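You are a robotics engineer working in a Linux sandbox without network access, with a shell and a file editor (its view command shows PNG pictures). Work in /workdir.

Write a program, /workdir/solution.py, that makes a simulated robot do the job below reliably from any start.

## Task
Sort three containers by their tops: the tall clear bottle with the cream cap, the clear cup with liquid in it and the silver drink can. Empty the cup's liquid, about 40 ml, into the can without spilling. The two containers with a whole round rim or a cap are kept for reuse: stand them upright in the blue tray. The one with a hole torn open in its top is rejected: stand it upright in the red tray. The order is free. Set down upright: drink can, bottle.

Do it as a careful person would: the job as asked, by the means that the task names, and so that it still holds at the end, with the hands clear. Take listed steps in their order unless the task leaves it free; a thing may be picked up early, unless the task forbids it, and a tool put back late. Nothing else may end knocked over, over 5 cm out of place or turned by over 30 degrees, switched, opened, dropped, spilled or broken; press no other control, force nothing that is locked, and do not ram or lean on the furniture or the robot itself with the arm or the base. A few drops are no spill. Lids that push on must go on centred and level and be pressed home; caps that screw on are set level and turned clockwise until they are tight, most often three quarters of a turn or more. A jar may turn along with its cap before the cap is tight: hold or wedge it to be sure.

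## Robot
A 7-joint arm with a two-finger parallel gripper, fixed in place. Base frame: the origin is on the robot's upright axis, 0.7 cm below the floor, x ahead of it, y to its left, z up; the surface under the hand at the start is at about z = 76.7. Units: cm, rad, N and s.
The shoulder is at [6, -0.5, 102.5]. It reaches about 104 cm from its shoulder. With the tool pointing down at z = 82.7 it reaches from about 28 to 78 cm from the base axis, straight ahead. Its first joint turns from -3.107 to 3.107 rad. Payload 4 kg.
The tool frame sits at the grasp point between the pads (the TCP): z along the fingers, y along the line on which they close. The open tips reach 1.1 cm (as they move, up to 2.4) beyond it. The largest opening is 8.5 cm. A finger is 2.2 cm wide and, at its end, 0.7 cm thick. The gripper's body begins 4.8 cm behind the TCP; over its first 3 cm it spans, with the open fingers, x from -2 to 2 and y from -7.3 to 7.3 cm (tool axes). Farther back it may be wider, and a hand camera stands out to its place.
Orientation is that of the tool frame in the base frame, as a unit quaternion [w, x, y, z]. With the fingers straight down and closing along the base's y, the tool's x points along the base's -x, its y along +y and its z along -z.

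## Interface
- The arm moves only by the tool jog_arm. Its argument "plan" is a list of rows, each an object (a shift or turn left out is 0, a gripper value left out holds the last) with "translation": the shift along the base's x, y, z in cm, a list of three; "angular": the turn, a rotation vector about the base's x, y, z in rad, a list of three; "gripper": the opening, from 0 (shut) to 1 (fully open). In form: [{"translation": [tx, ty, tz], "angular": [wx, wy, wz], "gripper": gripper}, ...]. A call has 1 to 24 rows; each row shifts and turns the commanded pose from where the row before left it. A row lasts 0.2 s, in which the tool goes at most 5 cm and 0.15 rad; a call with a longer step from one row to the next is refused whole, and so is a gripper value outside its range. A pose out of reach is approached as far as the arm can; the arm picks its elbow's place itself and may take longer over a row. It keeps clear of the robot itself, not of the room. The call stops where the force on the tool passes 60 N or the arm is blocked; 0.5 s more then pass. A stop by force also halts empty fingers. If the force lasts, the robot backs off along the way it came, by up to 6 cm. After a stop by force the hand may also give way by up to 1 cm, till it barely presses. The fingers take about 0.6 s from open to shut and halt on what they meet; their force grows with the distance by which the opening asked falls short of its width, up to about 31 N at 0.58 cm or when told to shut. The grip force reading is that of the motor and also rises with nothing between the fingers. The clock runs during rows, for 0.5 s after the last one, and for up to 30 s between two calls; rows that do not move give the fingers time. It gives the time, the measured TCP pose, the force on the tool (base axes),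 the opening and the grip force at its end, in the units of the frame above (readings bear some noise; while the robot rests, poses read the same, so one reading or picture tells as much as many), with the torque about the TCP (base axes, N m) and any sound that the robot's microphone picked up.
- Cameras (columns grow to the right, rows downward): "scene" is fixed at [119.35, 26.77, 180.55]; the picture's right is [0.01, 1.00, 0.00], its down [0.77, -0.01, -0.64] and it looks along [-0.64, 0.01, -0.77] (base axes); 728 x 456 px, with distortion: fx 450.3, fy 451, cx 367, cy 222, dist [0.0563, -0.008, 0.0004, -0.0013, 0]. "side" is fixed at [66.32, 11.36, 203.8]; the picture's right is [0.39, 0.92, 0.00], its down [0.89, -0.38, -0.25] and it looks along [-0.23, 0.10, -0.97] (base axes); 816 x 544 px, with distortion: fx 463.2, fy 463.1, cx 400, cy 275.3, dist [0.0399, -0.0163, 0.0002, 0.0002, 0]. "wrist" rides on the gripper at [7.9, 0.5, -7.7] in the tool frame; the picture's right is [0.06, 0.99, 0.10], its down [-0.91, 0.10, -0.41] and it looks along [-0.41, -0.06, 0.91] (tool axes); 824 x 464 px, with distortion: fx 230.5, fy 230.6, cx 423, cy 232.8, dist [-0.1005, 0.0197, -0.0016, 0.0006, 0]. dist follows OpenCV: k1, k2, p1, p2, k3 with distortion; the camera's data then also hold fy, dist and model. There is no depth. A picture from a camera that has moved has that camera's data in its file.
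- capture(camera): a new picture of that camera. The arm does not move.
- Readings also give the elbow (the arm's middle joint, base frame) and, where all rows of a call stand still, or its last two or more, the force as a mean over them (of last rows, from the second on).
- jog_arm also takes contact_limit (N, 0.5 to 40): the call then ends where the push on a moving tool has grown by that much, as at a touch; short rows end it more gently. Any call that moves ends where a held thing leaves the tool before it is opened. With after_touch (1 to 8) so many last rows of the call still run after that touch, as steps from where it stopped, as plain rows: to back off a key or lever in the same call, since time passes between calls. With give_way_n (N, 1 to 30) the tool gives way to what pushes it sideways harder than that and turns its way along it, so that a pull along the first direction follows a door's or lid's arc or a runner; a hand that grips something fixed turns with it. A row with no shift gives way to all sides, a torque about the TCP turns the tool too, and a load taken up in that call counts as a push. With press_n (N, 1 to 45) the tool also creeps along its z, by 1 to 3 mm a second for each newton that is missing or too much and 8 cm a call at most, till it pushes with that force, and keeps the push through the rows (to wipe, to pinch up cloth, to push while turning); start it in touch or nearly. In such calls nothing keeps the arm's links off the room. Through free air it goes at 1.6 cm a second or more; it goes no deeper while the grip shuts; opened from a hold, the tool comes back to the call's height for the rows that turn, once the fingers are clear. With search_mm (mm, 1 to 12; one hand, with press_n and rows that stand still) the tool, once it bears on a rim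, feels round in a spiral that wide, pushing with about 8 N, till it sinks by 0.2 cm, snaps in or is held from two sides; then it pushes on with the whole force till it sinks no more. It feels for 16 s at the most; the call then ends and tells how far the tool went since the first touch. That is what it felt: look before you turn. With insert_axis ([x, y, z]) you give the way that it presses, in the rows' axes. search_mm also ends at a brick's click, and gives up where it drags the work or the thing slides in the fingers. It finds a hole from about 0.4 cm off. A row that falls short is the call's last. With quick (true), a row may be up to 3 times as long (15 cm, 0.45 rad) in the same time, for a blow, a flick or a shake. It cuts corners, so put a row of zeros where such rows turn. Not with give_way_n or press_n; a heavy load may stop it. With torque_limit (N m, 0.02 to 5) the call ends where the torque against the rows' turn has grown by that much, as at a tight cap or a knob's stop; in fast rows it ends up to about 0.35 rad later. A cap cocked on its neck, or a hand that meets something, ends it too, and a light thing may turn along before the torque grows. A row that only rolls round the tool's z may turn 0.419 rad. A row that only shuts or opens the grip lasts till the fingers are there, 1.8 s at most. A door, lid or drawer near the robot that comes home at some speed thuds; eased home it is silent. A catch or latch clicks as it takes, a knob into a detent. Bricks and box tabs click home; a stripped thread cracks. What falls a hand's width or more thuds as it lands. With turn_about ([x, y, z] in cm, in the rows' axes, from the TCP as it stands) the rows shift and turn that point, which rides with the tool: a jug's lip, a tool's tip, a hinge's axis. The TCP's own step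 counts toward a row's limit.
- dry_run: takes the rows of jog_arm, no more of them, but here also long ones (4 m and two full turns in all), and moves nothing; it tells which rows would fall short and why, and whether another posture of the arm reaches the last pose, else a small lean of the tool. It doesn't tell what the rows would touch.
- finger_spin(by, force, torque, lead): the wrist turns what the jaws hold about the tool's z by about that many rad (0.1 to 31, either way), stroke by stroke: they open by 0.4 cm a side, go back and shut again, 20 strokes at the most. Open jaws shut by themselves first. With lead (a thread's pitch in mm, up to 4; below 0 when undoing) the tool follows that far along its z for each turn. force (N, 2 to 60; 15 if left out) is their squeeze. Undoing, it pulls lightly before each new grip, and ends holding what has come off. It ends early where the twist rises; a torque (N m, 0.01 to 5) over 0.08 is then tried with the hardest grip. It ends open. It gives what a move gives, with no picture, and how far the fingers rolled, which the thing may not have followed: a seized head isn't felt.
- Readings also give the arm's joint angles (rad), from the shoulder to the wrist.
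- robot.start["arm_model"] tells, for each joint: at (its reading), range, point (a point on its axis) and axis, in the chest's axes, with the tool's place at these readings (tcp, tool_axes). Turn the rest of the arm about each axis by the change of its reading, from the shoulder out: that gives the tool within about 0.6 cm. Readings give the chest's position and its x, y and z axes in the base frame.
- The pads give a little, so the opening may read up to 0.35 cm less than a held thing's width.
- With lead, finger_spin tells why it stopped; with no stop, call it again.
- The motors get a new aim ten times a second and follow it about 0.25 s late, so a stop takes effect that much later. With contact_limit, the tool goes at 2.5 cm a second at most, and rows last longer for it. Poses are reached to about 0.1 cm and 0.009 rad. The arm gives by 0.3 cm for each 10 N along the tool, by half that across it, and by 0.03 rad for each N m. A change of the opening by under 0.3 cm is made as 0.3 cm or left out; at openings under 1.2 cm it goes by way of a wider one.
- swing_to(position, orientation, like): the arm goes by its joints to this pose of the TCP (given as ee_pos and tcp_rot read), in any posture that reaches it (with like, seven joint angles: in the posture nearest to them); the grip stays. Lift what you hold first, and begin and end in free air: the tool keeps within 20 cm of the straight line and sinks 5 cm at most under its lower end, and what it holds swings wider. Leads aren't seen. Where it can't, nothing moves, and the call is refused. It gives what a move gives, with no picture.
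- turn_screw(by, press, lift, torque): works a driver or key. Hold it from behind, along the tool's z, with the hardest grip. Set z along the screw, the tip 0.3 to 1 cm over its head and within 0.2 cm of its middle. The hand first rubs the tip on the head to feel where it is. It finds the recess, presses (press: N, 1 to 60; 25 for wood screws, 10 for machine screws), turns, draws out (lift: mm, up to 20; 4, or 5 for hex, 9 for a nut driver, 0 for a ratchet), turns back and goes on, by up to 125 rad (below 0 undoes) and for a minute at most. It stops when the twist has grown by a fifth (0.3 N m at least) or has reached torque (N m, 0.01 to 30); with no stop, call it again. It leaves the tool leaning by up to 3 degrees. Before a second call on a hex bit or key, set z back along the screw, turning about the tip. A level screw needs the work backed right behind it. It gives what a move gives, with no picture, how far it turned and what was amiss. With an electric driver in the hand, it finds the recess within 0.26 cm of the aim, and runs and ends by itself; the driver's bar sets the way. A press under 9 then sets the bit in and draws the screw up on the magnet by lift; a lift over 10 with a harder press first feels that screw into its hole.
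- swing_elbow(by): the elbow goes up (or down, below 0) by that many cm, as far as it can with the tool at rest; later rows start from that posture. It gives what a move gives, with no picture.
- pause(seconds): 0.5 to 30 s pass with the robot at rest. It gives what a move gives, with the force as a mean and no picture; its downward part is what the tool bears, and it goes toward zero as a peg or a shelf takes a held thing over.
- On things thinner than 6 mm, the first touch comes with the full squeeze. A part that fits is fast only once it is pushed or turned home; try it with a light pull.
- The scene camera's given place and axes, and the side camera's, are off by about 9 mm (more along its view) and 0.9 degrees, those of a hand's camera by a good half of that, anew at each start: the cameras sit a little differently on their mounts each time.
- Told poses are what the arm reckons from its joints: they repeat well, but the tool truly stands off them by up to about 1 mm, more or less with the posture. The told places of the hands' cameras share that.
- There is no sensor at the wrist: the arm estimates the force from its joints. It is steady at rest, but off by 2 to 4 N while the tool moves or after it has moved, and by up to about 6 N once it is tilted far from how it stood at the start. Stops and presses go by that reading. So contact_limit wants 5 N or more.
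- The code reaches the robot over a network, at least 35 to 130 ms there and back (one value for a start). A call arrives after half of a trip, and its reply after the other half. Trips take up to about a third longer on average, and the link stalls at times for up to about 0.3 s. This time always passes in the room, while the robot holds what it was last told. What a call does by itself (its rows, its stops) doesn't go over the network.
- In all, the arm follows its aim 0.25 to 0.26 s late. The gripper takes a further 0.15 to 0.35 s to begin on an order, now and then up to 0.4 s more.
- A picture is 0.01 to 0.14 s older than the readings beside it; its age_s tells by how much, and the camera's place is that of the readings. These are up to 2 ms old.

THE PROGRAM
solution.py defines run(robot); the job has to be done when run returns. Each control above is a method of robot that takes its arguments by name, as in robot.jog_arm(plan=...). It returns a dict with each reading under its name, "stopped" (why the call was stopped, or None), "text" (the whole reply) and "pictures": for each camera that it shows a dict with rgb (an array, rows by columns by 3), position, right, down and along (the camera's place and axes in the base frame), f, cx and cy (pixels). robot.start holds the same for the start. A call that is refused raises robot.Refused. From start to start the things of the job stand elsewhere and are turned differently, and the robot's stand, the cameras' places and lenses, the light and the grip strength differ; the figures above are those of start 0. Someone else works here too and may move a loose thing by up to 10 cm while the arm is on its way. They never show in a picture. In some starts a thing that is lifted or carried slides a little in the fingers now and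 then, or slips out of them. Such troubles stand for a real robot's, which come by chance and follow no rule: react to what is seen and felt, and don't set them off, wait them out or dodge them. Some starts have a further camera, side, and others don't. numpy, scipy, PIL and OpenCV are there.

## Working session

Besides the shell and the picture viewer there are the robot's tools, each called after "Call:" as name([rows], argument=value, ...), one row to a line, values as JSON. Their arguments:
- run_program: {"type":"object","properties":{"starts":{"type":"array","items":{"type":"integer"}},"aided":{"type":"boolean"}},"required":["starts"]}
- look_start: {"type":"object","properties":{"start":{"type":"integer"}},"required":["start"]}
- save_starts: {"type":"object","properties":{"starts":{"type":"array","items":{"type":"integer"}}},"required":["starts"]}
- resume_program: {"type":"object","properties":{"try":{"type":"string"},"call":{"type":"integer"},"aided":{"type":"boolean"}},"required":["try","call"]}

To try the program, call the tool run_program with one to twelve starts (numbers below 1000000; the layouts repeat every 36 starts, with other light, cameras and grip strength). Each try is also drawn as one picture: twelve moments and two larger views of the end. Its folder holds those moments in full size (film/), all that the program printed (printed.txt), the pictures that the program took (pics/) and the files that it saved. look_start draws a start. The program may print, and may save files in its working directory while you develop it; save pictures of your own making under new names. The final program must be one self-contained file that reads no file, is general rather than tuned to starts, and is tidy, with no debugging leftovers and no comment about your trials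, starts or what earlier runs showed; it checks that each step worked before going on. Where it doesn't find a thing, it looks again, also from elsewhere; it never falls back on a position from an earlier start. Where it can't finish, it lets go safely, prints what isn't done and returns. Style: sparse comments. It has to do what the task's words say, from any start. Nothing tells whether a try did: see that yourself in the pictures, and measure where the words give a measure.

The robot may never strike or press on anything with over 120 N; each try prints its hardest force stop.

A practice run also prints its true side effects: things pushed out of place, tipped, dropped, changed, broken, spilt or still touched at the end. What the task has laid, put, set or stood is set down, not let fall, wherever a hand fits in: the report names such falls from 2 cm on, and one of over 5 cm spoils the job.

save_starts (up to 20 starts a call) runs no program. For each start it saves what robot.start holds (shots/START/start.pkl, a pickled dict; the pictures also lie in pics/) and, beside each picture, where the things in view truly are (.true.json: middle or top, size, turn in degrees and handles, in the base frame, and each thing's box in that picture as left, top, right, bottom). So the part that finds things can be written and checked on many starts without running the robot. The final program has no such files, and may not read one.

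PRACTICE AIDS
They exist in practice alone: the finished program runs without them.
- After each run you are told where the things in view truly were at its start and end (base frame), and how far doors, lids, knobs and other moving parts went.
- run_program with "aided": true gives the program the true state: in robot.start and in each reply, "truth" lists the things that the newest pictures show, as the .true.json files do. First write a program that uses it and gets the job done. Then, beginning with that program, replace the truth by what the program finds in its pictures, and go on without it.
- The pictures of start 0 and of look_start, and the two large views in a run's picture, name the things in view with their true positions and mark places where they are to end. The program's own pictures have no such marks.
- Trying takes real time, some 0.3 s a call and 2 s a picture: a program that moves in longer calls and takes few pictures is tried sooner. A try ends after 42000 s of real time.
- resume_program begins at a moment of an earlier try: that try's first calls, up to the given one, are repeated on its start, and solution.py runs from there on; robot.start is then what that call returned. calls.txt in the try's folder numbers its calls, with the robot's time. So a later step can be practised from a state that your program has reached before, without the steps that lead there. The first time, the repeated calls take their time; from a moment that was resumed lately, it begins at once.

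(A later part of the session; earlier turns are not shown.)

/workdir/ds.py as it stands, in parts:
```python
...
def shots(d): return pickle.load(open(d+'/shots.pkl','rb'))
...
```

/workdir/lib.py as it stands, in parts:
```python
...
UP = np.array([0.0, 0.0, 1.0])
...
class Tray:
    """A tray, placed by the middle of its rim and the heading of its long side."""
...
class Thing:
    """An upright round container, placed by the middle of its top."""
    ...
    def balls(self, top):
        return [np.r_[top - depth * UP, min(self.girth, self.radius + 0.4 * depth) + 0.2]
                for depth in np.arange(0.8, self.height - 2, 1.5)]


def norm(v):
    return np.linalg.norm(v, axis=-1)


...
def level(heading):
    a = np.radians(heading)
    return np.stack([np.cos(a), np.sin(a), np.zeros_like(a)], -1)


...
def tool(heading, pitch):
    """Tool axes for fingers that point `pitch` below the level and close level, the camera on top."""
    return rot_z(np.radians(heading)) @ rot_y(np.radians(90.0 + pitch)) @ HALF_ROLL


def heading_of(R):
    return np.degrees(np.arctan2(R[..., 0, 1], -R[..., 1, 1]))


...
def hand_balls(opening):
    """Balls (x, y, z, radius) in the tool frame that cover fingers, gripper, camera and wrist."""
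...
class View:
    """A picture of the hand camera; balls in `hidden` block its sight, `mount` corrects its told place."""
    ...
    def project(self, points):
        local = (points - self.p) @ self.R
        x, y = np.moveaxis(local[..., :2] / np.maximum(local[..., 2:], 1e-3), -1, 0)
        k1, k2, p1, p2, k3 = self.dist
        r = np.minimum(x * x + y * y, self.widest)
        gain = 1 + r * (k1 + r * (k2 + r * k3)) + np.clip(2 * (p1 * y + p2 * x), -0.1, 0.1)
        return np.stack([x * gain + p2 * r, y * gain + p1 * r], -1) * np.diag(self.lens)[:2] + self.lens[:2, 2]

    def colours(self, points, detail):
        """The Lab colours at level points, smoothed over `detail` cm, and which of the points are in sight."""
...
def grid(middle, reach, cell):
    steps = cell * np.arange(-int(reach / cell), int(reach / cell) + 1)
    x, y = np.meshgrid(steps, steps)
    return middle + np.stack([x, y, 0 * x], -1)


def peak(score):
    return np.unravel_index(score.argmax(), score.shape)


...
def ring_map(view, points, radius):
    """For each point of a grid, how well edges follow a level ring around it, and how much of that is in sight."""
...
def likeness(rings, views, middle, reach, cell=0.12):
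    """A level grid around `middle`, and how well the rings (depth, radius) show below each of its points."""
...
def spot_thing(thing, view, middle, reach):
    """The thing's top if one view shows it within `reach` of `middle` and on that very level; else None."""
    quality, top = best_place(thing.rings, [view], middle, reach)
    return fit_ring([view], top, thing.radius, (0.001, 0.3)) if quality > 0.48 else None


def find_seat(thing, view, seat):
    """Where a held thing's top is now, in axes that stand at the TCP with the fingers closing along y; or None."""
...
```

```bash
cd /workdir && cat src/p0_head.py src/p2_vis.py; cat sheet.py
```

```text
"""Empty the cup into the can, then stand cup and bottle in the blue tray and the can in the red one.

Lengths are in cm; headings, pitches and tilts are in degrees.
"""
from contextlib import suppress
from dataclasses import dataclass, field, replace
from itertools import combinations, product

import cv2
import numpy as np
from scipy.optimize import least_squares
from scipy.sparse import coo_matrix
from scipy.sparse.csgraph import connected_components
from scipy.spatial.transform import Rotation

UP = np.array([0.0, 0.0, 1.0])


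class Trouble(Exception):
    """A step did not work out."""


@dataclass(eq=False)
class Tray:
    """A tray, placed by the middle of its rim and the heading of its long side."""
    name: str
    colour: tuple  # weights of log red, green and blue that set it off
    half: np.ndarray = field(default_factory=lambda: np.array([10.45, 7.2]))
    height: float = 4.0
    depth: float = 3.55
    top: np.ndarray = None
    heading: float = 0.0

    @property
    def ends(self):
        return self.top + self.half[0] * level(self.heading + np.array([0, 180]))

    def outside(self, points):
        """Level distance beyond the rim; negative inside."""
        d = np.abs(((points - self.top) @ rot_z(np.radians(self.heading)))[..., :2]) - self.half
        return norm(np.maximum(d, 0)) + np.minimum(d.max(-1), 0)


@dataclass(eq=False)
class Thing:
    """An upright round container, placed by the middle of its top."""
    name: str
    tray: Tray
    rings: tuple  # (depth below the top, radius) of its round edges, the top first
    girth: float
    height: float
    seat: tuple  # its top when held: ahead of, beside and above the TCP
    width: float
    pitches: tuple  # of the fingers, the best first
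    frail: bool = False
    top: np.ndarray = None

    @property
    def radius(self):
        return self.rings[0][1]

    def outside(self, points):
        return norm((points - self.top)[..., :2]) - self.girth

    def grasp(self, heading, pitch):
        return self.top - rot_z(np.radians(heading)) @ self.seat, tool(heading, pitch)

    def balls(self, top):
        return [np.r_[top - depth * UP, min(self.girth, self.radius + 0.4 * depth) + 0.2]
                for depth in np.arange(0.8, self.height - 2, 1.5)]


def norm(v):
    return np.linalg.norm(v, axis=-1)


def unit(v):
    return v / np.maximum(norm(v), 1e-9)[..., None]


def wrap(degrees):
    return (degrees + 180) % 360 - 180


def level(heading):
    a = np.radians(heading)
    return np.stack([np.cos(a), np.sin(a), np.zeros_like(a)], -1)


def axis_turn(angle, i, j):
    m = np.zeros(np.shape(angle) + (3, 3))
    m[..., 3 - i - j, 3 - i - j] = 1
    m[..., i, i] = m[..., j, j] = np.cos(angle)
    m[..., j, i] = np.sin(angle)
    m[..., i, j] = -np.sin(angle)
    return m


def rot_z(angle):
    return axis_turn(angle, 0, 1)


def rot_y(angle):
    return axis_turn(angle, 2, 0)



# ---------------------------------------------------------------- the hand camera

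@dataclass(eq=False)
class View:
    """A picture of the hand camera; balls in `hidden` block its sight, `mount` corrects its told place."""
    picture: dict
    hidden: list
    mount: np.ndarray

    def __post_init__(self):
        told = self.picture
        self.rgb = np.ascontiguousarray(told["rgb"], np.uint8)
        self.f = told["f"]
        self.lens = np.array([[self.f, 0, told["cx"]], [0, told.get("fy", self.f), told["cy"]], [0, 0, 1]])
        self.dist = np.array(told.get("dist", np.zeros(5)), float)
        axes = Rotation.from_matrix(np.column_stack([told["right"], told["down"], told["along"]]))
        self.p = told["position"] + axes.apply(self.mount[:3])
        self.R = (axes * Rotation.from_rotvec(self.mount[3:])).as_matrix()

        rows, columns = self.rgb.shape[:2]
        fan = self.rays(np.stack(np.meshgrid(np.arange(1.5, columns, 4), np.arange(1.5, rows, 4)), -1))
        self.widest = (fan @ self.R[:, 2]).min() ** -2 - 1
        balls = np.reshape(self.hidden, (-1, 4))
        to = balls[:, :3] - self.p
        free = (fan @ to.T < np.sqrt(np.maximum(norm(to) ** 2 - balls[:, 3] ** 2, 0))).all(-1)
        free = cv2.resize(np.uint8(free), (columns, rows), interpolation=cv2.INTER_NEAREST)
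        self.clear = cv2.erode(free, np.ones((7, 7)), borderValue=0)

    def rays(self, pixels):
        flat = cv2.undistortPointsIter(np.array(pixels, float).reshape(-1, 1, 2), self.lens, self.dist,
                                       None, None, (3, 40, 1e-8))[:, 0]
        return (unit(np.c_[flat, np.ones(len(flat))]) @ self.R.T).reshape(np.shape(pixels)[:-1] + (3,))

    def project(self, points):
        local = (points - self.p) @ self.R
        x, y = np.moveaxis(local[..., :2] / np.maximum(local[..., 2:], 1e-3), -1, 0)
        k1, k2, p1, p2, k3 = self.dist
        r = np.minimum(x * x + y * y, self.widest)
        gain = 1 + r * (k1 + r * (k2 + r * k3)) + np.clip(2 * (p1 * y + p2 * x), -0.1, 0.1)
        return np.stack([x * gain + p2 * r, y * gain + p1 * r], -1) * np.diag(self.lens)[:2] + self.lens[:2, 2]

    def colours(self, points, detail):
        """The Lab colours at level points, smoothed over `detail` cm, and which of the points are in sight."""
        pixels = self.project(points)
        sigma = max(0.6, detail * self.f / max(self.p[2] - points[0, 0, 2], 5))
        (left, right), (top, bottom) = (np.clip([x.min() - 5 * sigma, x.max() + 5 * sigma], 0, size - 1).astype(int)
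                                        for x, size in zip(pixels.T, self.clear.T.shape))
        patch = blur(lab(self.rgb[top:bottom + 1, left:right + 1]), sigma)
        return sample(patch, pixels - (left, top)), sample(self.clear, pixels)


def lab(rgb):
    return cv2.cvtColor(np.float32(rgb) / 255, cv2.COLOR_RGB2Lab) * np.float32([1, 1.5, 1.5])


def sample(image, pixels):
    pixels = np.clip(pixels, -9, 9999).astype(np.float32)
    return cv2.remap(image, pixels[..., 0], pixels[..., 1], cv2.INTER_LINEAR)


def blur(image, sigma):
    return cv2.GaussianBlur(image, (0, 0), sigma)


def grain_of(image):
    """Edges as complex numbers, of size up to 1 and at twice the angle of their normals."""
    slope = (cv2.Scharr(image, -1, 1, 0) + 1j * cv2.Scharr(image, -1, 0, 1)) / 32
    return (slope ** 2).sum(-1) / ((np.abs(slope) ** 2).sum(-1) + 0.3)


def spread(image, kernel):
    return cv2.filter2D(np.float32(image), -1, np.float32(kernel), borderType=cv2.BORDER_CONSTANT)


def grid(middle, reach, cell):
    steps = cell * np.arange(-int(reach / cell), int(reach / cell) + 1)
    x, y = np.meshgrid(steps, steps)
    return middle + np.stack([x, y, 0 * x], -1)


def peak(score):
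    return np.unravel_index(score.argmax(), score.shape)


def on_level(eyes, rays, z):
    return eyes + rays * (z - eyes[:, 2:]) / rays[:, 2:]


def soften(errors, scale):
    """Residuals whose squares level off beyond `scale`, so that strays count little."""
    return np.sign(errors) * scale * np.sqrt(np.log1p((errors / scale) ** 2))


def calibrate(views):
    """The shift and turn of the camera on its mount that makes the rays to like features meet."""
    views = [replace(view, mount=np.zeros(6)) for view in views]
    sift = cv2.SIFT_create(1500, contrastThreshold=0.02, enable_precise_upscale=True)
    rays, marks = [], []
    for view in views:
        spots, mark = sift.detectAndCompute(cv2.cvtColor(view.rgb, cv2.COLOR_RGB2GRAY), view.clear)
        rays.append(view.rays([spot.pt for spot in spots]) if len(spots) > 1 else np.zeros((0, 3)))
        marks.append(np.sqrt(mark / mark.sum(1, keepdims=True)) if len(spots) > 1 else None)
    first = np.cumsum([0] + [len(r) for r in rays])
    links = []
    for i, j in combinations([k for k, mark in enumerate(marks) if mark is not None], 2):
        gap = 1 - marks[i] @ marks[j].T
        own, mate = np.arange(len(gap)), gap.argmin(1)
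        best, second = np.partition(gap, 1, axis=1)[:, :2].T
        askew = (unit(np.cross(views[j].p - views[i].p, rays[i])) * rays[j][mate]).sum(1)
        good = (best < 0.6 * second) & (gap.argmin(0)[mate] == own) & (np.abs(askew) < 0.06)
        links += zip(first[i] + own[good], first[j] + mate[good])
    if len(links) < 50:
        raise Trouble("the pictures show too little")
    track = connected_components(coo_matrix((np.ones(len(links)), np.transpose(links)), (first[-1],) * 2), False)[1]
    R = np.repeat([view.R for view in views], np.diff(first), 0)
    p = np.repeat([view.p for view in views], np.diff(first), 0)
    local = np.einsum("nji,nj->ni", R, np.vstack(rays))

    def misses(mount, used):
        which = np.unique(track[used], return_inverse=True)[1]
        along = np.einsum("nij,nj->ni", R[used], Rotation.from_rotvec(mount[3:]).apply(local[used]))
        eye = p[used] + R[used] @ mount[:3]
        depth = np.ones(len(eye))
        for _ in range(2):
            across = (np.eye(3) - along[:, :, None] * along[:, None]) / depth[:, None, None] ** 2
            a, b = np.zeros((which.max() + 1, 3, 3)) + 1e-14 * np.eye(3), np.zeros((which.max() + 1, 3, 1))
            np.add.at(a, which, across)
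            np.add.at(b, which, across @ eye[..., None])
            to = np.linalg.solve(a, b)[which, :, 0] - eye
            depth = np.clip((to * along).sum(1), 5, 150)
        return np.cross(to, along) / depth[:, None] * views[0].f

    mount, linked = np.zeros(6), np.bincount(track)[track] > 1
    likely = np.repeat([0.6, 0.01], 3)
    for limit in (15, 5, 2, 1.2, 1.2):
        used = linked & ~np.isin(track, track[linked][norm(misses(mount, linked)) > limit])
        mount = least_squares(lambda m: np.r_[misses(m, used).ravel(), 0.3 * m / likely], mount,
                              loss="soft_l1", f_scale=limit / 4, x_scale=likely).x
    return mount
import cv2,numpy as np,glob,sys
def sheet(items,name='stop.png',cols=4,W=400):
    out=[]
    for p in items:
        im=cv2.imread(p); im=cv2.resize(im,(W,int(W*.6)),interpolation=cv2.INTER_AREA)
        cv2.putText(im,p.split('start')[1][:6]+' '+p.split('/')[-1][:3],(2,16),0,.5,(0,255,255),2); out.append(im)
    out+=[out[0]*0]*(-len(out)%cols)
    cv2.imwrite(name,np.vstack([np.hstack(out[k:k+cols]) for k in range(0,len(out),cols)]))
def pics(d): return sorted(glob.glob('runs/'+d+'/pics/*_wrist.png'))
```

```bash
cd /workdir && cat runs/087_start843988/pics/120_wrist.json | cut -c1-600; cat > d843.py <<'E'
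import json,pickle,cv2,glob,numpy as np
from lib import *
S=pickle.load(open('runs/088_start843988/shots.pkl','rb'))
s=[x for x in S if x['tag'].startswith('line_up')][0]
def pose(st):
    w,x,y,z=st['tcp_rot'];return np.array(st['ee_pos']),Rotation.from_quat([x,y,z,w]).as_matrix()
p,R=pose(s['state']);pic=s['pic'];mount=s['mount']
C=np.column_stack([pic['right'],pic['down'],pic['along']]);Cr=R.T@C;cp=R.T@(np.array(pic['position'])-p)
def load(f):
    d=json.load(open(f[:-3]+'json'));d={k:(np.array(v) if isinstance(v,list) else v) for k,v in d.items()}
    d['rgb']=cv2.imread(f)[...,::-1];d.setdefault('f',d.get('fx'))
    C=np.column_stack([d['right'],d['down'],d['along']]);R=C@Cr.T;return d,d['position']-R@cp,R
class Rb: start={}
blue=Tray('b',(0,0,0))
cup=Thing("cup", blue, rings=((0, 3.47), (5.9, 2.75), (4.3, 2.97)), girth=3.5, height=6.05,seat=(-0.45, 0, 2.15), width=6.85, pitches=(48, 40, 56))
can=Thing("can", blue, rings=((0, 2.6),), girth=2.9, height=14.6,seat=(0.4, 0, 2.9), width=5.4, pitches=(58,))
if __name__=='__main__':
  seat=np.array(cup.seat);top=np.array([32.66,13.14,90.86]);ims=[]
  for n in (120,123,132):
    d,p,R=load(f'runs/087_start843988/pics/{n}_wrist.png')
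    pitch=np.degrees(np.arcsin(-R[2,2]))
    if n==120: P=round(pitch)
    v=View(d,[],mount);turn=tool(0,P)@R.T
    up=View({**d,**{k:turn@d[k] for k in('right','down','along')},'position':turn@(d['position']-p)},[],mount)
    seat=find_seat(cup,up,seat)
    hidden=[np.r_[p+R@b[:3],b[3]+.25] for b in hand_balls(6.7) if b[2]>-8]+[np.r_[p+turn.T@b[:3],b[3]] for b in cup.balls(seat)]
    t=spot_thing(can,View(d,hidden,mount),top,1.5);top=t if t is not None else top
    print(n,np.round(p,2),'head',round(heading_of(R)),'pitch',round(pitch),'seat',np.round(seat,2),'can',t)
    im=cv2.resize(d['rgb'][...,::-1],None,fx=2,fy=2,interpolation=cv2.INTER_CUBIC)
    a=level(np.arange(0,360,8.))
    for q in list(up.project(seat+3.47*a))+list(up.project(seat-5.9*UP+2.75*a))+list(v.project(top+2.6*a)): cv2.circle(im,tuple(int(x) for x in 2*q+1),1,(0,0,255),-1)
    ims.append(im[100:928,450:1250])
  cv2.imwrite('stop.png',np.hstack(ims[:2]))
E
python3 d843.py; sed -n 103,119p runs/088_start843988/log.txt | cut -c1-200
```

```text
{"position": [25.87, 23.01, 113.68], "right": [-0.8173, -0.5761, -0.0104], "down": [-0.5401, 0.7724, -0.3343], "along": [0.2006, -0.2676, -0.9424], "f": 210.7, "cx": 409.9, "cy": 220.8, "fy": 210.9, "dist": [-0.0777, 0.0152, -0.0015, 0.0011, 0], "model": "radial", "age_s": 0.024}
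120 [ 25.01  23.57 101.86] head -54 pitch 48 seat [-0.75 -0.61  0.87] can [32.55871186 13.11722216 90.8600003 ]
123 [30.83 16.63 96.14] head -54 pitch 86 seat [-0.37 -0.36 -1.22] can [32.32808229 13.21024458 90.86000067]
132 [ 24.92  23.56 101.91] head -54 pitch 48 seat [-0.26 -0.36 -1.19] can [32.60345088 13.08378681 90.86000098]
92 swing_to 233.0 [24.92, 23.6, 101.85] F [0.1, -1.7, -2.1] g 6.84 25.0 q [1.48, 0.35, 0.11, 1.8, 0.48, 1.54, -2.46]  
   # enter [] -> station turn -85 pitch 48 cost 0.57 q[1.52, 0.36, 0.15, 1.79, 0.47, 1.53, -2.45]
95 capture line_up cup [24.8, 23.8, 100.8] tilt 0 yaw -7.0 rel [-0.2, 0.2, -1.1]
   # find_seat ['cup[39.81, -6.6, 82.31]'] -> [-0.53, -0.31, 2.07]
   # best_place [] -> [0.64, [32.66, 13.14, 90.86]]
   # spot_thing ['can[32.66, 13.14, 90.86]'] -> [32.55, 13.21, 90.86]
96 jog_arm 238.3 [29.96, 17.31, 95.38] F [0.5, -0.7, 0.5] g 6.84 24.7 q [0.96, 0.09, 0.28, 2.1, 0.05, 0.96, -1.64]  
98 capture line_up cup [29.5, 18.1, 94.8] tilt 38 yaw 0.0 rel [-0.4, 0.8, -0.6]
   # find_seat ['cup[39.81, -6.6, 82.31]'] -> [-0.54, -0.28, 2.16]
   # best_place [] -> [0.73, [32.31, 13.09, 90.86]]
   # spot_thing ['can[32.55, 13.21, 90.86]'] -> [32.36, 13.22, 90.86]
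100 jog_arm 241.4 [29.79, 17.32, 93.37] F [-0.4, -0.6, 0.9] g 6.84 25.1 q [0.85, 0.12, 0.31, 2.14, -0.11, 0.89, -1.41]  
101 jog_arm 245.4 [31.09, 15.65, 94.75] F [0.3, 2.6, 0.1] g 6.84 24.6 q [0.1, 0.64, 0.36, 1.96, -0.75, 1.61, -0.24]  
102 pause 247.9 [31.08, 15.63, 94.72] F [0.4, 2.7, 0.1] g 6.84 23.9 q [0.1, 0.64, 0.36, 1.96, -0.75, 1.61, -0.24]  
103 jog_arm 251.7 [29.76, 17.35, 95.31] F [-0.5, 0.7, -0.6] g 6.84 24.6 q [0.95, 0.09, 0.27, 2.1, 0.06, 0.96, -1.65]  
104 jog_arm 254.1 [24.94, 23.67, 101.89] F [-0.3, -1.3, -2.1] g 6.84 24.4 q [1.49, 0.35, 0.12, 1.8, 0.48, 1.54, -2.46]  
106 capture pour cup [24.8, 23.9, 100.8] tilt 1 yaw -7.0 rel [-0.1, 0.3, -1.1]
```

View /workdir/stop.png

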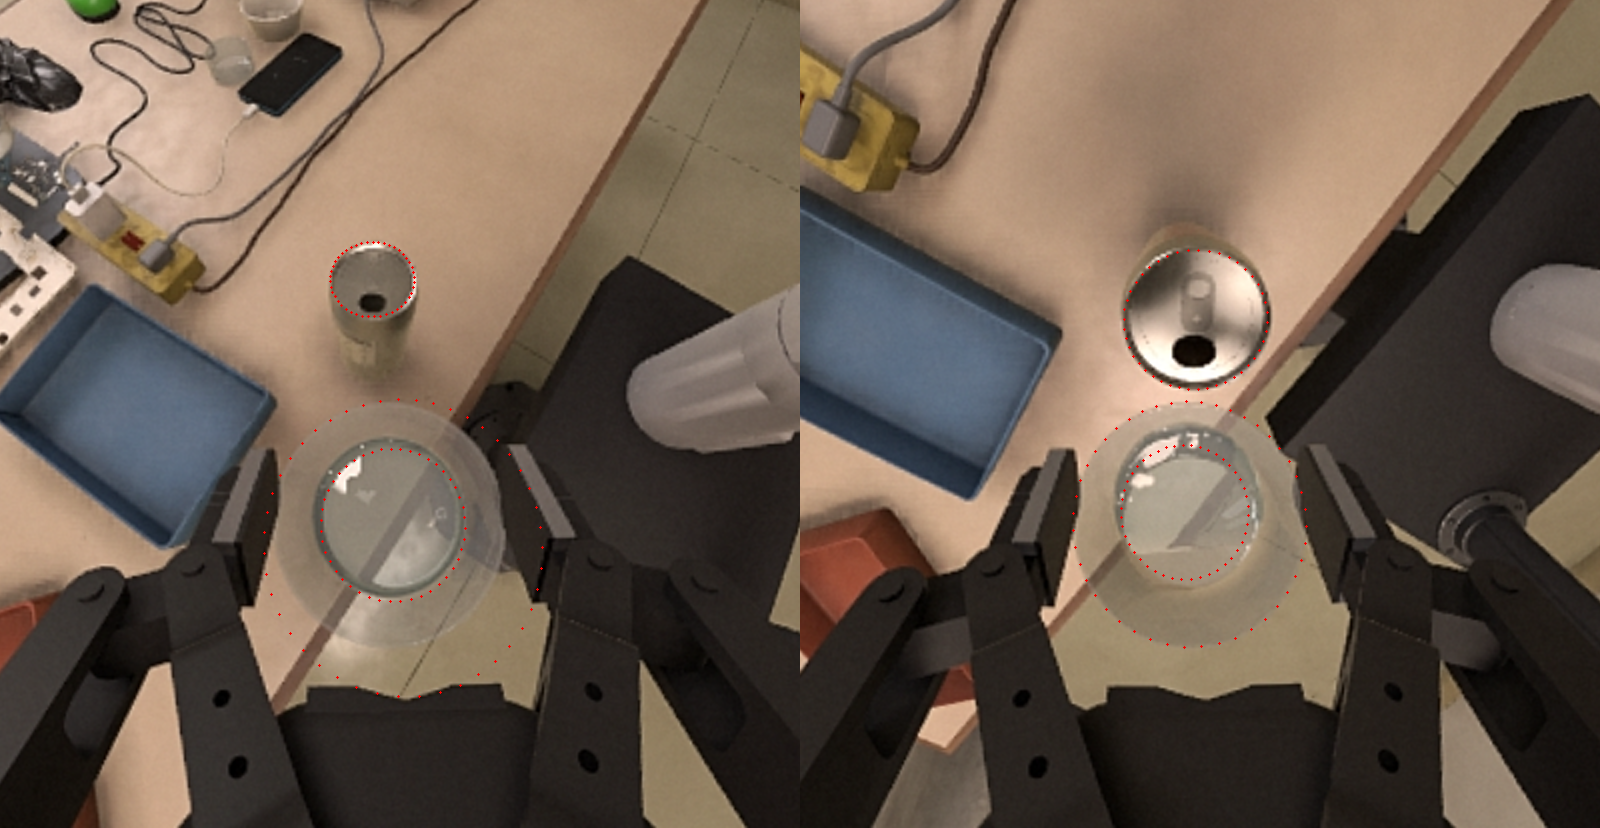

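```bash
cd /workdir && cat > d843b.py <<'E'
from d843 import *
ims=[]
for n in (106,110,120,123,132,136):
    d,p,R=load(f'runs/087_start843988/pics/{n}_wrist.png');print(n,np.round(p,2),round(heading_of(R)))
    im=d['rgb'][60:440,240:620,::-1].copy();cv2.putText(im,str(n),(2,16),0,.5,(0,255,255),2);ims.append(cv2.resize(im,None,fx=1.4,fy=1.4,interpolation=cv2.INTER_CUBIC))
cv2.imwrite('stop.png',np.vstack([np.hstack(ims[:3]),np.hstack(ims[3:])]))
E
python3 d843b.py; sed -n 78,94p runs/087_start843988/calls.txt | tr '\n' ';'; echo; sed -n 87,103p runs/088_start843988/log.txt | cut -c1-160; cat runs/087_start843988/printed.txt
```

```text
106 [ 39.88  -7.46 101.89] -92
110 [39.95 -7.27 85.8 ] -92
120 [ 25.01  23.57 101.86] -54
123 [30.83 16.63 96.14] -54
132 [ 24.92  23.56 101.91] -54
136 [ 25.55  35.83 101.87] -21
78 190.2 s capture;79 208.2 s swing_to;80 211.6 s swing_to;81 215.1 s swing_to;82 215.2 s dry_run;83 216.2 s pause;84 216.3 s capture;85 223.5 s jog_arm;86 224.6 s pause;87 224.7 s capture;88 228.0 s jog_arm;89 229.6 s jog_arm;90 231.2 s jog_arm;91 232.9 s jog_arm;92 237.0 s jog_arm;93 239.8 s swing_to;94 239.9 s dry_run;
79 swing_to 202.8 [29.57, -8.27, 101.06] F [-0.2, -0.4, -0.5] g 8.51 0.1 q [-0.27, 0.02, -0.06, 1.98, 0.11, 1.29, -0.3]  
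80 swing_to 208.8 [39.92, -7.44, 101.87] F [0.4, -1.1, -2.9] g 8.51 0.0 q [0.7, 0.28, 0.43, 1.92, 0.61, 1.27, -2.15]  
   # enter [] -> station turn -79 pitch 48 cost 0.48 q[0.72, 0.3, 0.45, 1.91, 0.6, 1.27, -2.15]
83 capture approach cup
   # best_place [] -> [0.63, [39.96, -6.84, 82.31]]
   # spot_thing ['cup[39.96, -6.96, 82.31]'] -> [39.85, -6.77, 82.31]
84 jog_arm 217.3 [39.84, -7.27, 85.86] F [0.2, -0.1, -2.3] g 8.51 0.0 q [0.68, 0.62, 0.43, 2.12, 0.63, 0.81, -2.42]  
86 capture approach cup
   # best_place [] -> [0.64, [39.85, -6.53, 82.31]]
   # spot_thing ['cup[39.85, -6.77, 82.31]'] -> [39.81, -6.6, 82.31]
87 jog_arm 221.7 [39.79, -7.13, 80.21] F [0.2, -0.9, -1.0] g 8.51 0.1 q [0.69, 0.78, 0.44, 2.14, 0.64, 0.66, -2.51]  
88 jog_arm 223.3 [39.79, -7.13, 80.21] F [0.2, -0.9, -0.9] g 7.39 0.1 q [0.69, 0.78, 0.44, 2.14, 0.64, 0.66, -2.51]  
89 jog_arm 224.8 [39.77, -7.13, 80.22] F [0.2, -0.7, -0.9] g 6.84 24.3 q [0.68, 0.78, 0.44, 2.14, 0.64, 0.66, -2.5]  
   # clasp [] -> True
90 jog_arm 226.6 [39.78, -7.08, 82.23] F [0.0, -2.0, -3.8] g 6.84 24.8 q [0.69, 0.72, 0.44, 2.13, 0.63, 0.71, -2.47]  
91 jog_arm 230.2 [39.78, -7.04, 101.97] F [0.6, -0.6, -3.5] g 6.84 25.0 q [0.74, 0.28, 0.46, 1.92, 0.6, 1.28, -2.15]  
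92 swing_to 233.0 [24.92, 23.6, 101.85] F [0.1, -1.7, -2.1] g 6.84 25.0 q [1.48, 0.35, 0.11, 1.8, 0.48, 1.54, -2.46]  
```

View /workdir/stop.png

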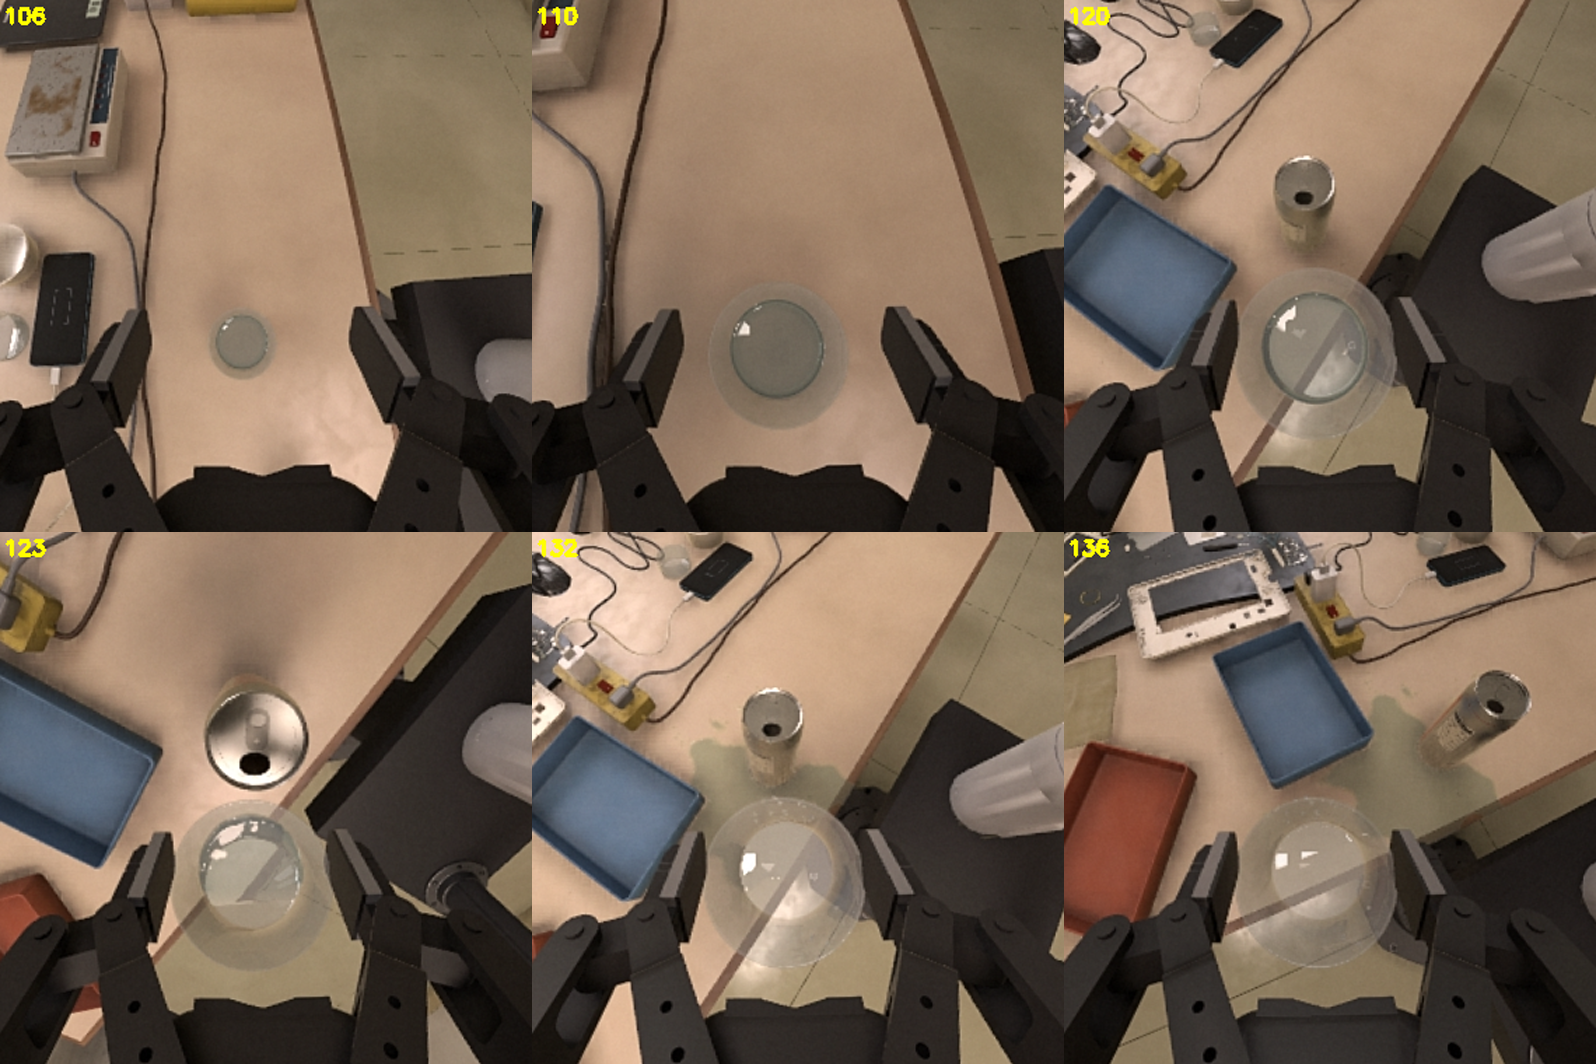

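```bash
cd /workdir && cat > seatev.py <<'E'
import sys,os
from d843 import *
import d843
from multiprocessing import Pool
cv2.setNumThreads(1)
def upview(d,p,R,P,mount):
    turn=tool(0,P)@R.T
    return View({**d,**{k:turn@np.array(d[k]) for k in('right','down','along')},'position':turn@(np.array(d['position'])-p)},[],mount)
def collect(f):
    out=[]
    try:S=pickle.load(open(f,'rb'))
    except Exception: return out
    P=None
    for s in S:
        if not s['tag'].startswith(('line_up','pour')) or 'mount' not in s or not s.get('truth'): continue
        t=[t for t in s['truth'] if t['name']=='alcohol dipping cup']
        if not t: continue
        p,R=pose(s['state']);pitch=np.degrees(np.arcsin(-R[2,2]))
        if pitch<60: P=min((40,48,56),key=lambda x:abs(x-pitch))
        if P is None: continue
        turn=tool(0,P)@R.T
        out.append((f,s['n'],s['tag'],s['pic'],p,R,P,s['mount'],turn@(np.array(t[0]['centre'])-p)+3.03*UP,t[0]['tilt']))
    return out
if __name__=='__main__':
    with Pool(8) as pl: L=sum(pl.map(collect,sorted(glob.glob('runs/*/shots.pkl'))),[])
    for n in (120,123,132):
        d,p,R=load(f'runs/087_start843988/pics/{n}_wrist.png');L.append(('runs/087_start843988/',n,'x',d,p,R,48,mount,np.array([-.35,-.3,-1.2]),0))
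    pickle.dump(L,open('seats.pkl','wb'));print(len(L))
    z=np.array([l[8] for l in L]);print(np.round(np.percentile(z,[0,1,5,50,95,99,100],axis=0),2))
    for l in L[-3:]:
        v=upview(*l[3:8]);print(l[1],[round(float(likeness(cup.rings[:2],[v],np.array(cup.seat)+r*UP,2)[1].max()),2) for r in np.arange(-4.4,1.7,.4)])
E
nproc; time python3 seatev.py; cat src/p1_kin.py | sed -n 120,220p
```

```text
2
212
[[-0.7  -0.3  -1.2 ]
 [-0.67 -0.28 -0.87]
 [-0.55 -0.09  1.93]
 [-0.37 -0.    2.15]
 [-0.13  0.08  2.65]
 [-0.07  0.11  2.8 ]
 [ 0.11  0.13  2.9 ]]
120 [0.41, 0.49, 0.55, 0.55, 0.49, 0.47, 0.49, 0.52, 0.49, 0.45, 0.44, 0.41, 0.38, 0.31, 0.28, 0.27]
123 [0.5, 0.51, 0.52, 0.47, 0.44, 0.46, 0.47, 0.46, 0.4, 0.39, 0.42, 0.41, 0.38, 0.35, 0.32, 0.31]
132 [0.34, 0.37, 0.44, 0.46, 0.47, 0.45, 0.41, 0.4, 0.35, 0.3, 0.26, 0.27, 0.27, 0.24, 0.22, 0.24]
    return np.array(balls)


class Arm:
    """The robot's controls; keeps the commanded pose, on which the rows build."""

    def __init__(self, robot):
        self.robot = robot
        self.reading = robot.start
        self.p, self.R = self.measured()

    @property
    def joints(self):
        return np.array(self.reading["joint angles"])

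    @property
    def squeeze(self):
        return self.reading["grip_force"]

    @property
    def slipped(self):
        return "left the tool" in (self.reading["stopped"] or "")

    def measured(self):
        w, x, y, z = self.reading["tcp_rot"]
        return np.array(self.reading["ee_pos"], float), Rotation.from_quat([x, y, z, w]).as_matrix()

    def arrived(self, p, R):
        at, axes = self.measured()
        there = (not self.reading["stopped"] and norm(at - p) < 0.5
                 and Rotation.from_matrix(R @ axes.T).magnitude() < 0.04)
        self.p, self.R = (p, R) if there else (at, axes)
        return there

    def rows(self, poses):
        before = [(self.p, self.R)] + poses[:-1]
        return [{"translation": (p - p0).tolist(), "angular": Rotation.from_matrix(R @ R0.T).as_rotvec().tolist()}
                for (p0, R0), (p, R) in zip(before, poses)]

    def reaches(self, poses):
        return not poses or "fall short" not in self.robot.dry_run(plan=self.rows(poses))["text"]

    def follow(self, poses, **options):
        for k in range(0, len(poses), 24):
            part = poses[k:k + 24]
            self.reading = self.robot.jog_arm(plan=self.rows(part), **options)
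            if not self.arrived(*part[-1]):
                return False
        return True

    def line(self, p, R, step, arc=0.0):
        """Poses that ease in and out on the way to a pose, straight or bent by `arc` rad round the shoulder."""
        shift = SHOULDER + rot_z(-arc) @ (p - SHOULDER) - self.p
        turn = Rotation.from_matrix(rot_z(-arc) @ R @ self.R.T).as_rotvec()
        count = int(max((norm(shift) + 80 * abs(arc)) / step, (norm(turn) + abs(arc)) / 0.09)) + 2
        shares = (1 - np.cos(np.linspace(0, np.pi, count + 1)[1:])) / 2
        return [(SHOULDER + rot_z(s * arc) @ (self.p + s * shift - SHOULDER),
                 rot_z(s * arc) @ Rotation.from_rotvec(s * turn).as_matrix() @ self.R) for s in shares]

    def move(self, p, R=None, step=1.5, **options):
        return self.follow(self.line(p, self.R if R is None else R, step), **options)

    def sweep(self, p, R):
        poses = self.line(p, R, 2.8, np.radians(wrap(bearing(p) - bearing(self.p))))
        return self.reaches(poses[::-(len(poses) // 24 + 1)][::-1]) and self.follow(poses)

    def swing(self, p, R, q, pitch=None, splits=3):
        """Go by the joints, in legs short enough to hold the height and, with `pitch`, a held thing upright."""
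        shares = np.array([[0.25], [0.5], [0.75]])
        way, axes = forward(self.joints + shares * (q - self.joints))
        off = way - (self.p + shares * (p - self.p))
        leans = pitch is not None and (axes[:, 2] @ R[2]).min() < np.cos(np.radians(7))
        if splits and (leans or off[:, 2].min() < -1.5 or norm(off).max() > 12):
            via = way[1] - off[1, 2] * UP, axes[1] if pitch is None else tool(heading_of(axes[1]), pitch)
            (choices,), (strain,) = postures([via])
            gap = np.where(np.isfinite(strain), norm(choices - (self.joints + q) / 2), np.inf)
            if gap.min() < 1.2:
                return (self.swing(*via, choices[gap.argmin()], pitch, splits - 1)
                        and self.swing(p, R, q, pitch, splits - 1))
        x, y, z, w = Rotation.from_matrix(R).as_quat().tolist()
        try:
            self.reading = self.robot.swing_to(position=p.tolist(), orientation=[w, x, y, z], like=q.tolist())
        except self.robot.Refused:
            return self.sweep(p, R)
        return self.arrived(p, R)

    def grip(self, *openings):
        for opening in openings:
            self.reading = self.robot.jog_arm(plan=[{"gripper": float(opening) / OPEN}, {}, {}])

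    def rest(self, seconds=0.5):
        self.reading = self.robot.pause(seconds=seconds)

    def feel(self):
        """The squeeze as the mean of three readings."""
        total = self.squeeze
        for _ in range(2):
            self.rest()
            total += self.squeeze
        return total / 3

real	0m5.041s
user	0m2.753s
sys	0m4.870s
```

```bash
cd /workdir && cat > seatev2.py <<'E'
from seatev import *
L=pickle.load(open('seats.pkl','rb'))
ZS=np.arange(-2.2,3.7,.2)
def maps(i):
    l=L[i];v=upview(*l[3:8]);out=[];pts=[]
    for z in ZS:
        m=np.array([-.45,0,z]);points=grid(m,6,.12);keep=(np.abs(points-m).max(-1)<=2)&(np.abs(points[...,1])<=.5)
        away=norm(v.p-points);worth=((v.p[2]-z)/away)**2
        out.append([[ (worth*a)[keep] for a in ring_map(v,points-d*UP,r)] for d,r in cup.rings]);pts.append(points[keep])
    return np.float32(out),np.float32(pts)
if __name__=='__main__':
    with Pool(2) as pl: M=pl.map(maps,range(len(L)))
    pickle.dump(M,open('seatmaps.pkl','wb'))
E
time python3 seatev2.py; cat > seatev3.py <<'E'
from seatev2 import *
M=pickle.load(open('seatmaps.pkl','rb'))
for w in ([1,1,0],[1,0,0],[2,1,0],[1,1,1],[2,1,1]):
  for pen in (0.04,0.01,0):
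    E=[];Q=[];G=[]
    for l,(m,pts) in zip(L,M):
        w=np.array(w);sc=np.einsum('r,zrn->zn',w,m[:,:,0])/(np.einsum('r,zrn->zn',w,m[:,:,1])+.22*w.sum())
        sc=sc-pen*norm(pts-cup.seat);b=pts[peak(sc)];E.append(norm(b-l[8]));Q.append(sc.max())
        d=norm(pts-l[8]);G.append(sc[d<.9].max()-sc[d>1.3].max())
    E=np.array(E);print(w,pen,'bad',int((E>1).sum()),'err',np.round(np.percentile(E,[50,95,100]),2),'q',np.round(np.percentile(Q,[0,5,50]),2),'margin',np.round(np.percentile(G,[0,2,10,50]),2),np.round(G[-3:],2))
E
python3 seatev3.py
```

```text
[1 1 0] 0.04 bad 2 err [0.2  0.48 3.22] q [0.32 0.44 0.54] margin [-0.03  0.05  0.08  0.15] [-0.03 -0.02  0.06]
[1 1 0] 0.01 bad 2 err [0.23 0.74 1.01] q [0.41 0.45 0.55] margin [0.01 0.03 0.05 0.11] [0.03 0.05 0.13]
[1 1 0] 0 bad 4 err [0.23 0.76 1.21] q [0.41 0.46 0.55] margin [0.   0.02 0.04 0.1 ] [0.04 0.06 0.14]
[1 0 0] 0.04 bad 6 err [0.18 0.47 4.  ] q [0.37 0.41 0.52] margin [-0.02 -0.01  0.04  0.11] [0.12 0.15 0.1 ]
[1 0 0] 0.01 bad 46 err [0.2  3.59 4.41] q [0.4  0.44 0.53] margin [-0.12 -0.05 -0.02  0.06] [0.18 0.2  0.16]
[1 0 0] 0 bad 66 err [0.22 4.35 4.83] q [0.42 0.46 0.54] margin [-0.16 -0.08 -0.05  0.04] [0.19 0.22 0.18]
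[2 1 0] 0.04 bad 0 err [0.18 0.38 0.84] q [0.35 0.44 0.53] margin [0.03 0.05 0.09 0.16] [0.03 0.03 0.08]
[2 1 0] 0.01 bad 1 err [0.18 0.43 1.01] q [0.41 0.45 0.54] margin [0.02 0.03 0.05 0.12] [0.09 0.08 0.14]
[2 1 0] 0 bad 2 err [0.19 0.44 1.24] q [0.41 0.45 0.54] margin [0.   0.01 0.04 0.1 ] [0.1  0.09 0.16]
[1 1 1] 0.04 bad 1 err [0.19 0.37 2.8 ] q [0.29 0.37 0.5 ] margin [-0.01  0.06  0.09  0.14] [ 0.1  -0.01  0.06]
[1 1 1] 0.01 bad 0 err [0.2  0.4  0.79] q [0.36 0.38 0.5 ] margin [0.02 0.04 0.06 0.11] [0.16 0.04 0.12]
[1 1 1] 0 bad 0 err [0.21 0.45 0.94] q [0.36 0.38 0.51] margin [0.01 0.03 0.05 0.1 ] [0.17 0.06 0.13]
[2 1 1] 0.04 bad 0 err [0.17 0.33 0.46] q [0.32 0.39 0.5 ] margin [0.06 0.07 0.1  0.15] [0.12 0.06 0.08]
[2 1 1] 0.01 bad 0 err [0.18 0.38 0.78] q [0.37 0.4  0.51] margin [0.02 0.04 0.06 0.12] [0.17 0.11 0.15]
[2 1 1] 0 bad 0 err [0.18 0.39 0.78] q [0.37 0.41 0.51] margin [0.01 0.03 0.05 0.11] [0.19 0.12 0.17]
real	1m0.214s
user	1m56.531s
sys	0m0.521s
```

```bash
cd /workdir && cat > seatev4.py <<'E'
from seatev2 import *
from itertools import groupby
for f,g in groupby(L,key=lambda l:l[0]):
    g=list(g);z=np.array([l[8] for l in g])
    if np.ptp(z[:,2])>.3 or z[:,2].min()<1.7: print(f,[(l[1],np.round(l[8],1).tolist()) for l in g])
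# wet area
out=[]
for f,g in groupby(L,key=lambda l:l[0]):
    g=list(g)
    if len(g)<3 or norm(g[-3][4]-g[-1][4])>.5: continue
    a,b=g[-3],g[-1];p,R=b[4],b[5];foot=p+13*level(heading_of(R));foot[2]=p[2]-25.6
    try:
        S=pickle.load(open(f,'rb'));t=[t for s in S for t in s['truth'] if t['name']=='empty drink can'][0];foot[2]=t['centre'][2]-7.3
    except Exception: pass
    pts=grid(foot,12,.2);c=[]
    for l in (a,b):
        turn=l[5]@tool(0,l[6]).T
        hidden=[np.r_[l[4]+l[5]@x[:3],x[3]+.25] for x in hand_balls(6.8) if x[2]>-8]+[np.r_[l[4]+turn@x[:3],x[3]] for x in cup.balls(l[8])]
        c.append(View(l[3],hidden,l[7]).colours(pts,.2))
    d=c[1][0]-c[0][0];seen=(c[0][1]*c[1][1])>0;d=norm(d-np.median(d[seen],0))*seen
    out.append((round(cv2.morphologyEx(np.uint8(d>5),cv2.MORPH_OPEN,np.ones((7,7))).sum()*.04,1),f[5:20]))
print(len(out),sorted(out)[::-1][:12])
E
python3 seatev4.py
```

```text
runs/010_start4/shots.pkl [(94, [-0.4, 0.0, 2.2]), (97, [-0.4, 0.0, 2.2]), (105, [-0.3, 0.0, 2.6])]
runs/019_start3/shots.pkl [(94, [-0.2, 0.0, 2.5]), (97, [-0.1, -0.0, 2.5]), (105, [-0.1, 0.1, 2.9])]
runs/019_start4/shots.pkl [(95, [-0.4, 0.0, 2.2]), (98, [-0.4, 0.0, 2.2]), (106, [-0.2, -0.0, 2.5])]
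runs/020_start12/shots.pkl [(95, [-0.3, 0.0, 2.1]), (98, [-0.2, -0.0, 2.7]), (106, [-0.3, 0.0, 2.8])]
runs/021_start17/shots.pkl [(94, [-0.3, -0.1, 2.2]), (97, [-0.3, 0.0, 2.3]), (105, [-0.3, -0.0, 2.6])]
runs/021_start20/shots.pkl [(94, [-0.3, -0.1, 2.2]), (97, [-0.3, -0.1, 2.2]), (105, [-0.1, 0.0, 2.7])]
runs/021_start23/shots.pkl [(94, [-0.5, -0.0, 2.1]), (97, [-0.5, -0.1, 2.2]), (105, [-0.3, -0.0, 2.6])]
runs/035_start21/shots.pkl [(94, [-0.3, 0.0, 2.2]), (97, [-0.3, 0.0, 2.4]), (105, [-0.1, -0.0, 2.8])]
runs/037_start341623/shots.pkl [(95, [-0.4, -0.0, 2.1]), (98, [-0.4, -0.0, 2.2]), (106, [-0.3, 0.0, 2.7])]
runs/080_start235699/shots.pkl [(94, [-0.4, -0.0, 2.1]), (97, [-0.2, 0.0, 2.6]), (102, [-0.3, -0.0, 2.6]), (106, [-0.3, 0.0, 2.6]), (109, [-0.2, -0.0, 2.8]), (117, [-0.3, 0.0, 2.7])]
runs/080_start235771/shots.pkl [(94, [-0.5, -0.0, 2.1]), (97, [-0.5, -0.1, 2.1]), (102, [-0.6, -0.0, 2.1]), (106, [-0.5, -0.0, 2.1]), (109, [-0.4, 0.0, 2.6]), (117, [-0.4, 0.0, 2.6])]
runs/085_start9/shots.pkl [(94, [-0.4, -0.1, 2.2]), (97, [-0.2, 0.1, 2.3]), (105, [-0.1, -0.0, 2.7])]
runs/087_start843988/ [(120, [-0.4, -0.3, -1.2]), (123, [-0.4, -0.3, -1.2]), (132, [-0.4, -0.3, -1.2])]
67 [(np.float64(105.6), '087_start843988'), (np.float64(99.3), '022_start35/sho'), (np.float64(51.3), '035_start135/sh'), (np.float64(39.4), '021_start14/sho'), (np.float64(38.0), '035_start35/sho'), (np.float64(34.7), '020_start9/shot'), (np.float64(28.6), '080_start235699'), (np.float64(27.8), '085_start35/sho'), (np.float64(11.6), '022_start34/sho'), (np.float64(9.8), '021_start23/sho'), (np.float64(9.3), '035_start17/sho'), (np.float64(8.2), '035_start29/sho')]
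```

```bash
cd /workdir && cat > seatev5.py <<'E'
from seatev2 import *
ims=[]
for k in ('022_start35/','035_start135/','021_start14/','020_start9/','080_start235699','085_start35/'):
    g=[l for l in L if k in l[0]]
    ims.append(np.vstack([l[3]['rgb'][40:340,290:550,::-1] for l in (g[-3],g[-1])]))
cv2.imwrite('stop.png',np.hstack(ims))
E
python3 seatev5.py
```

```text
(no output)
```

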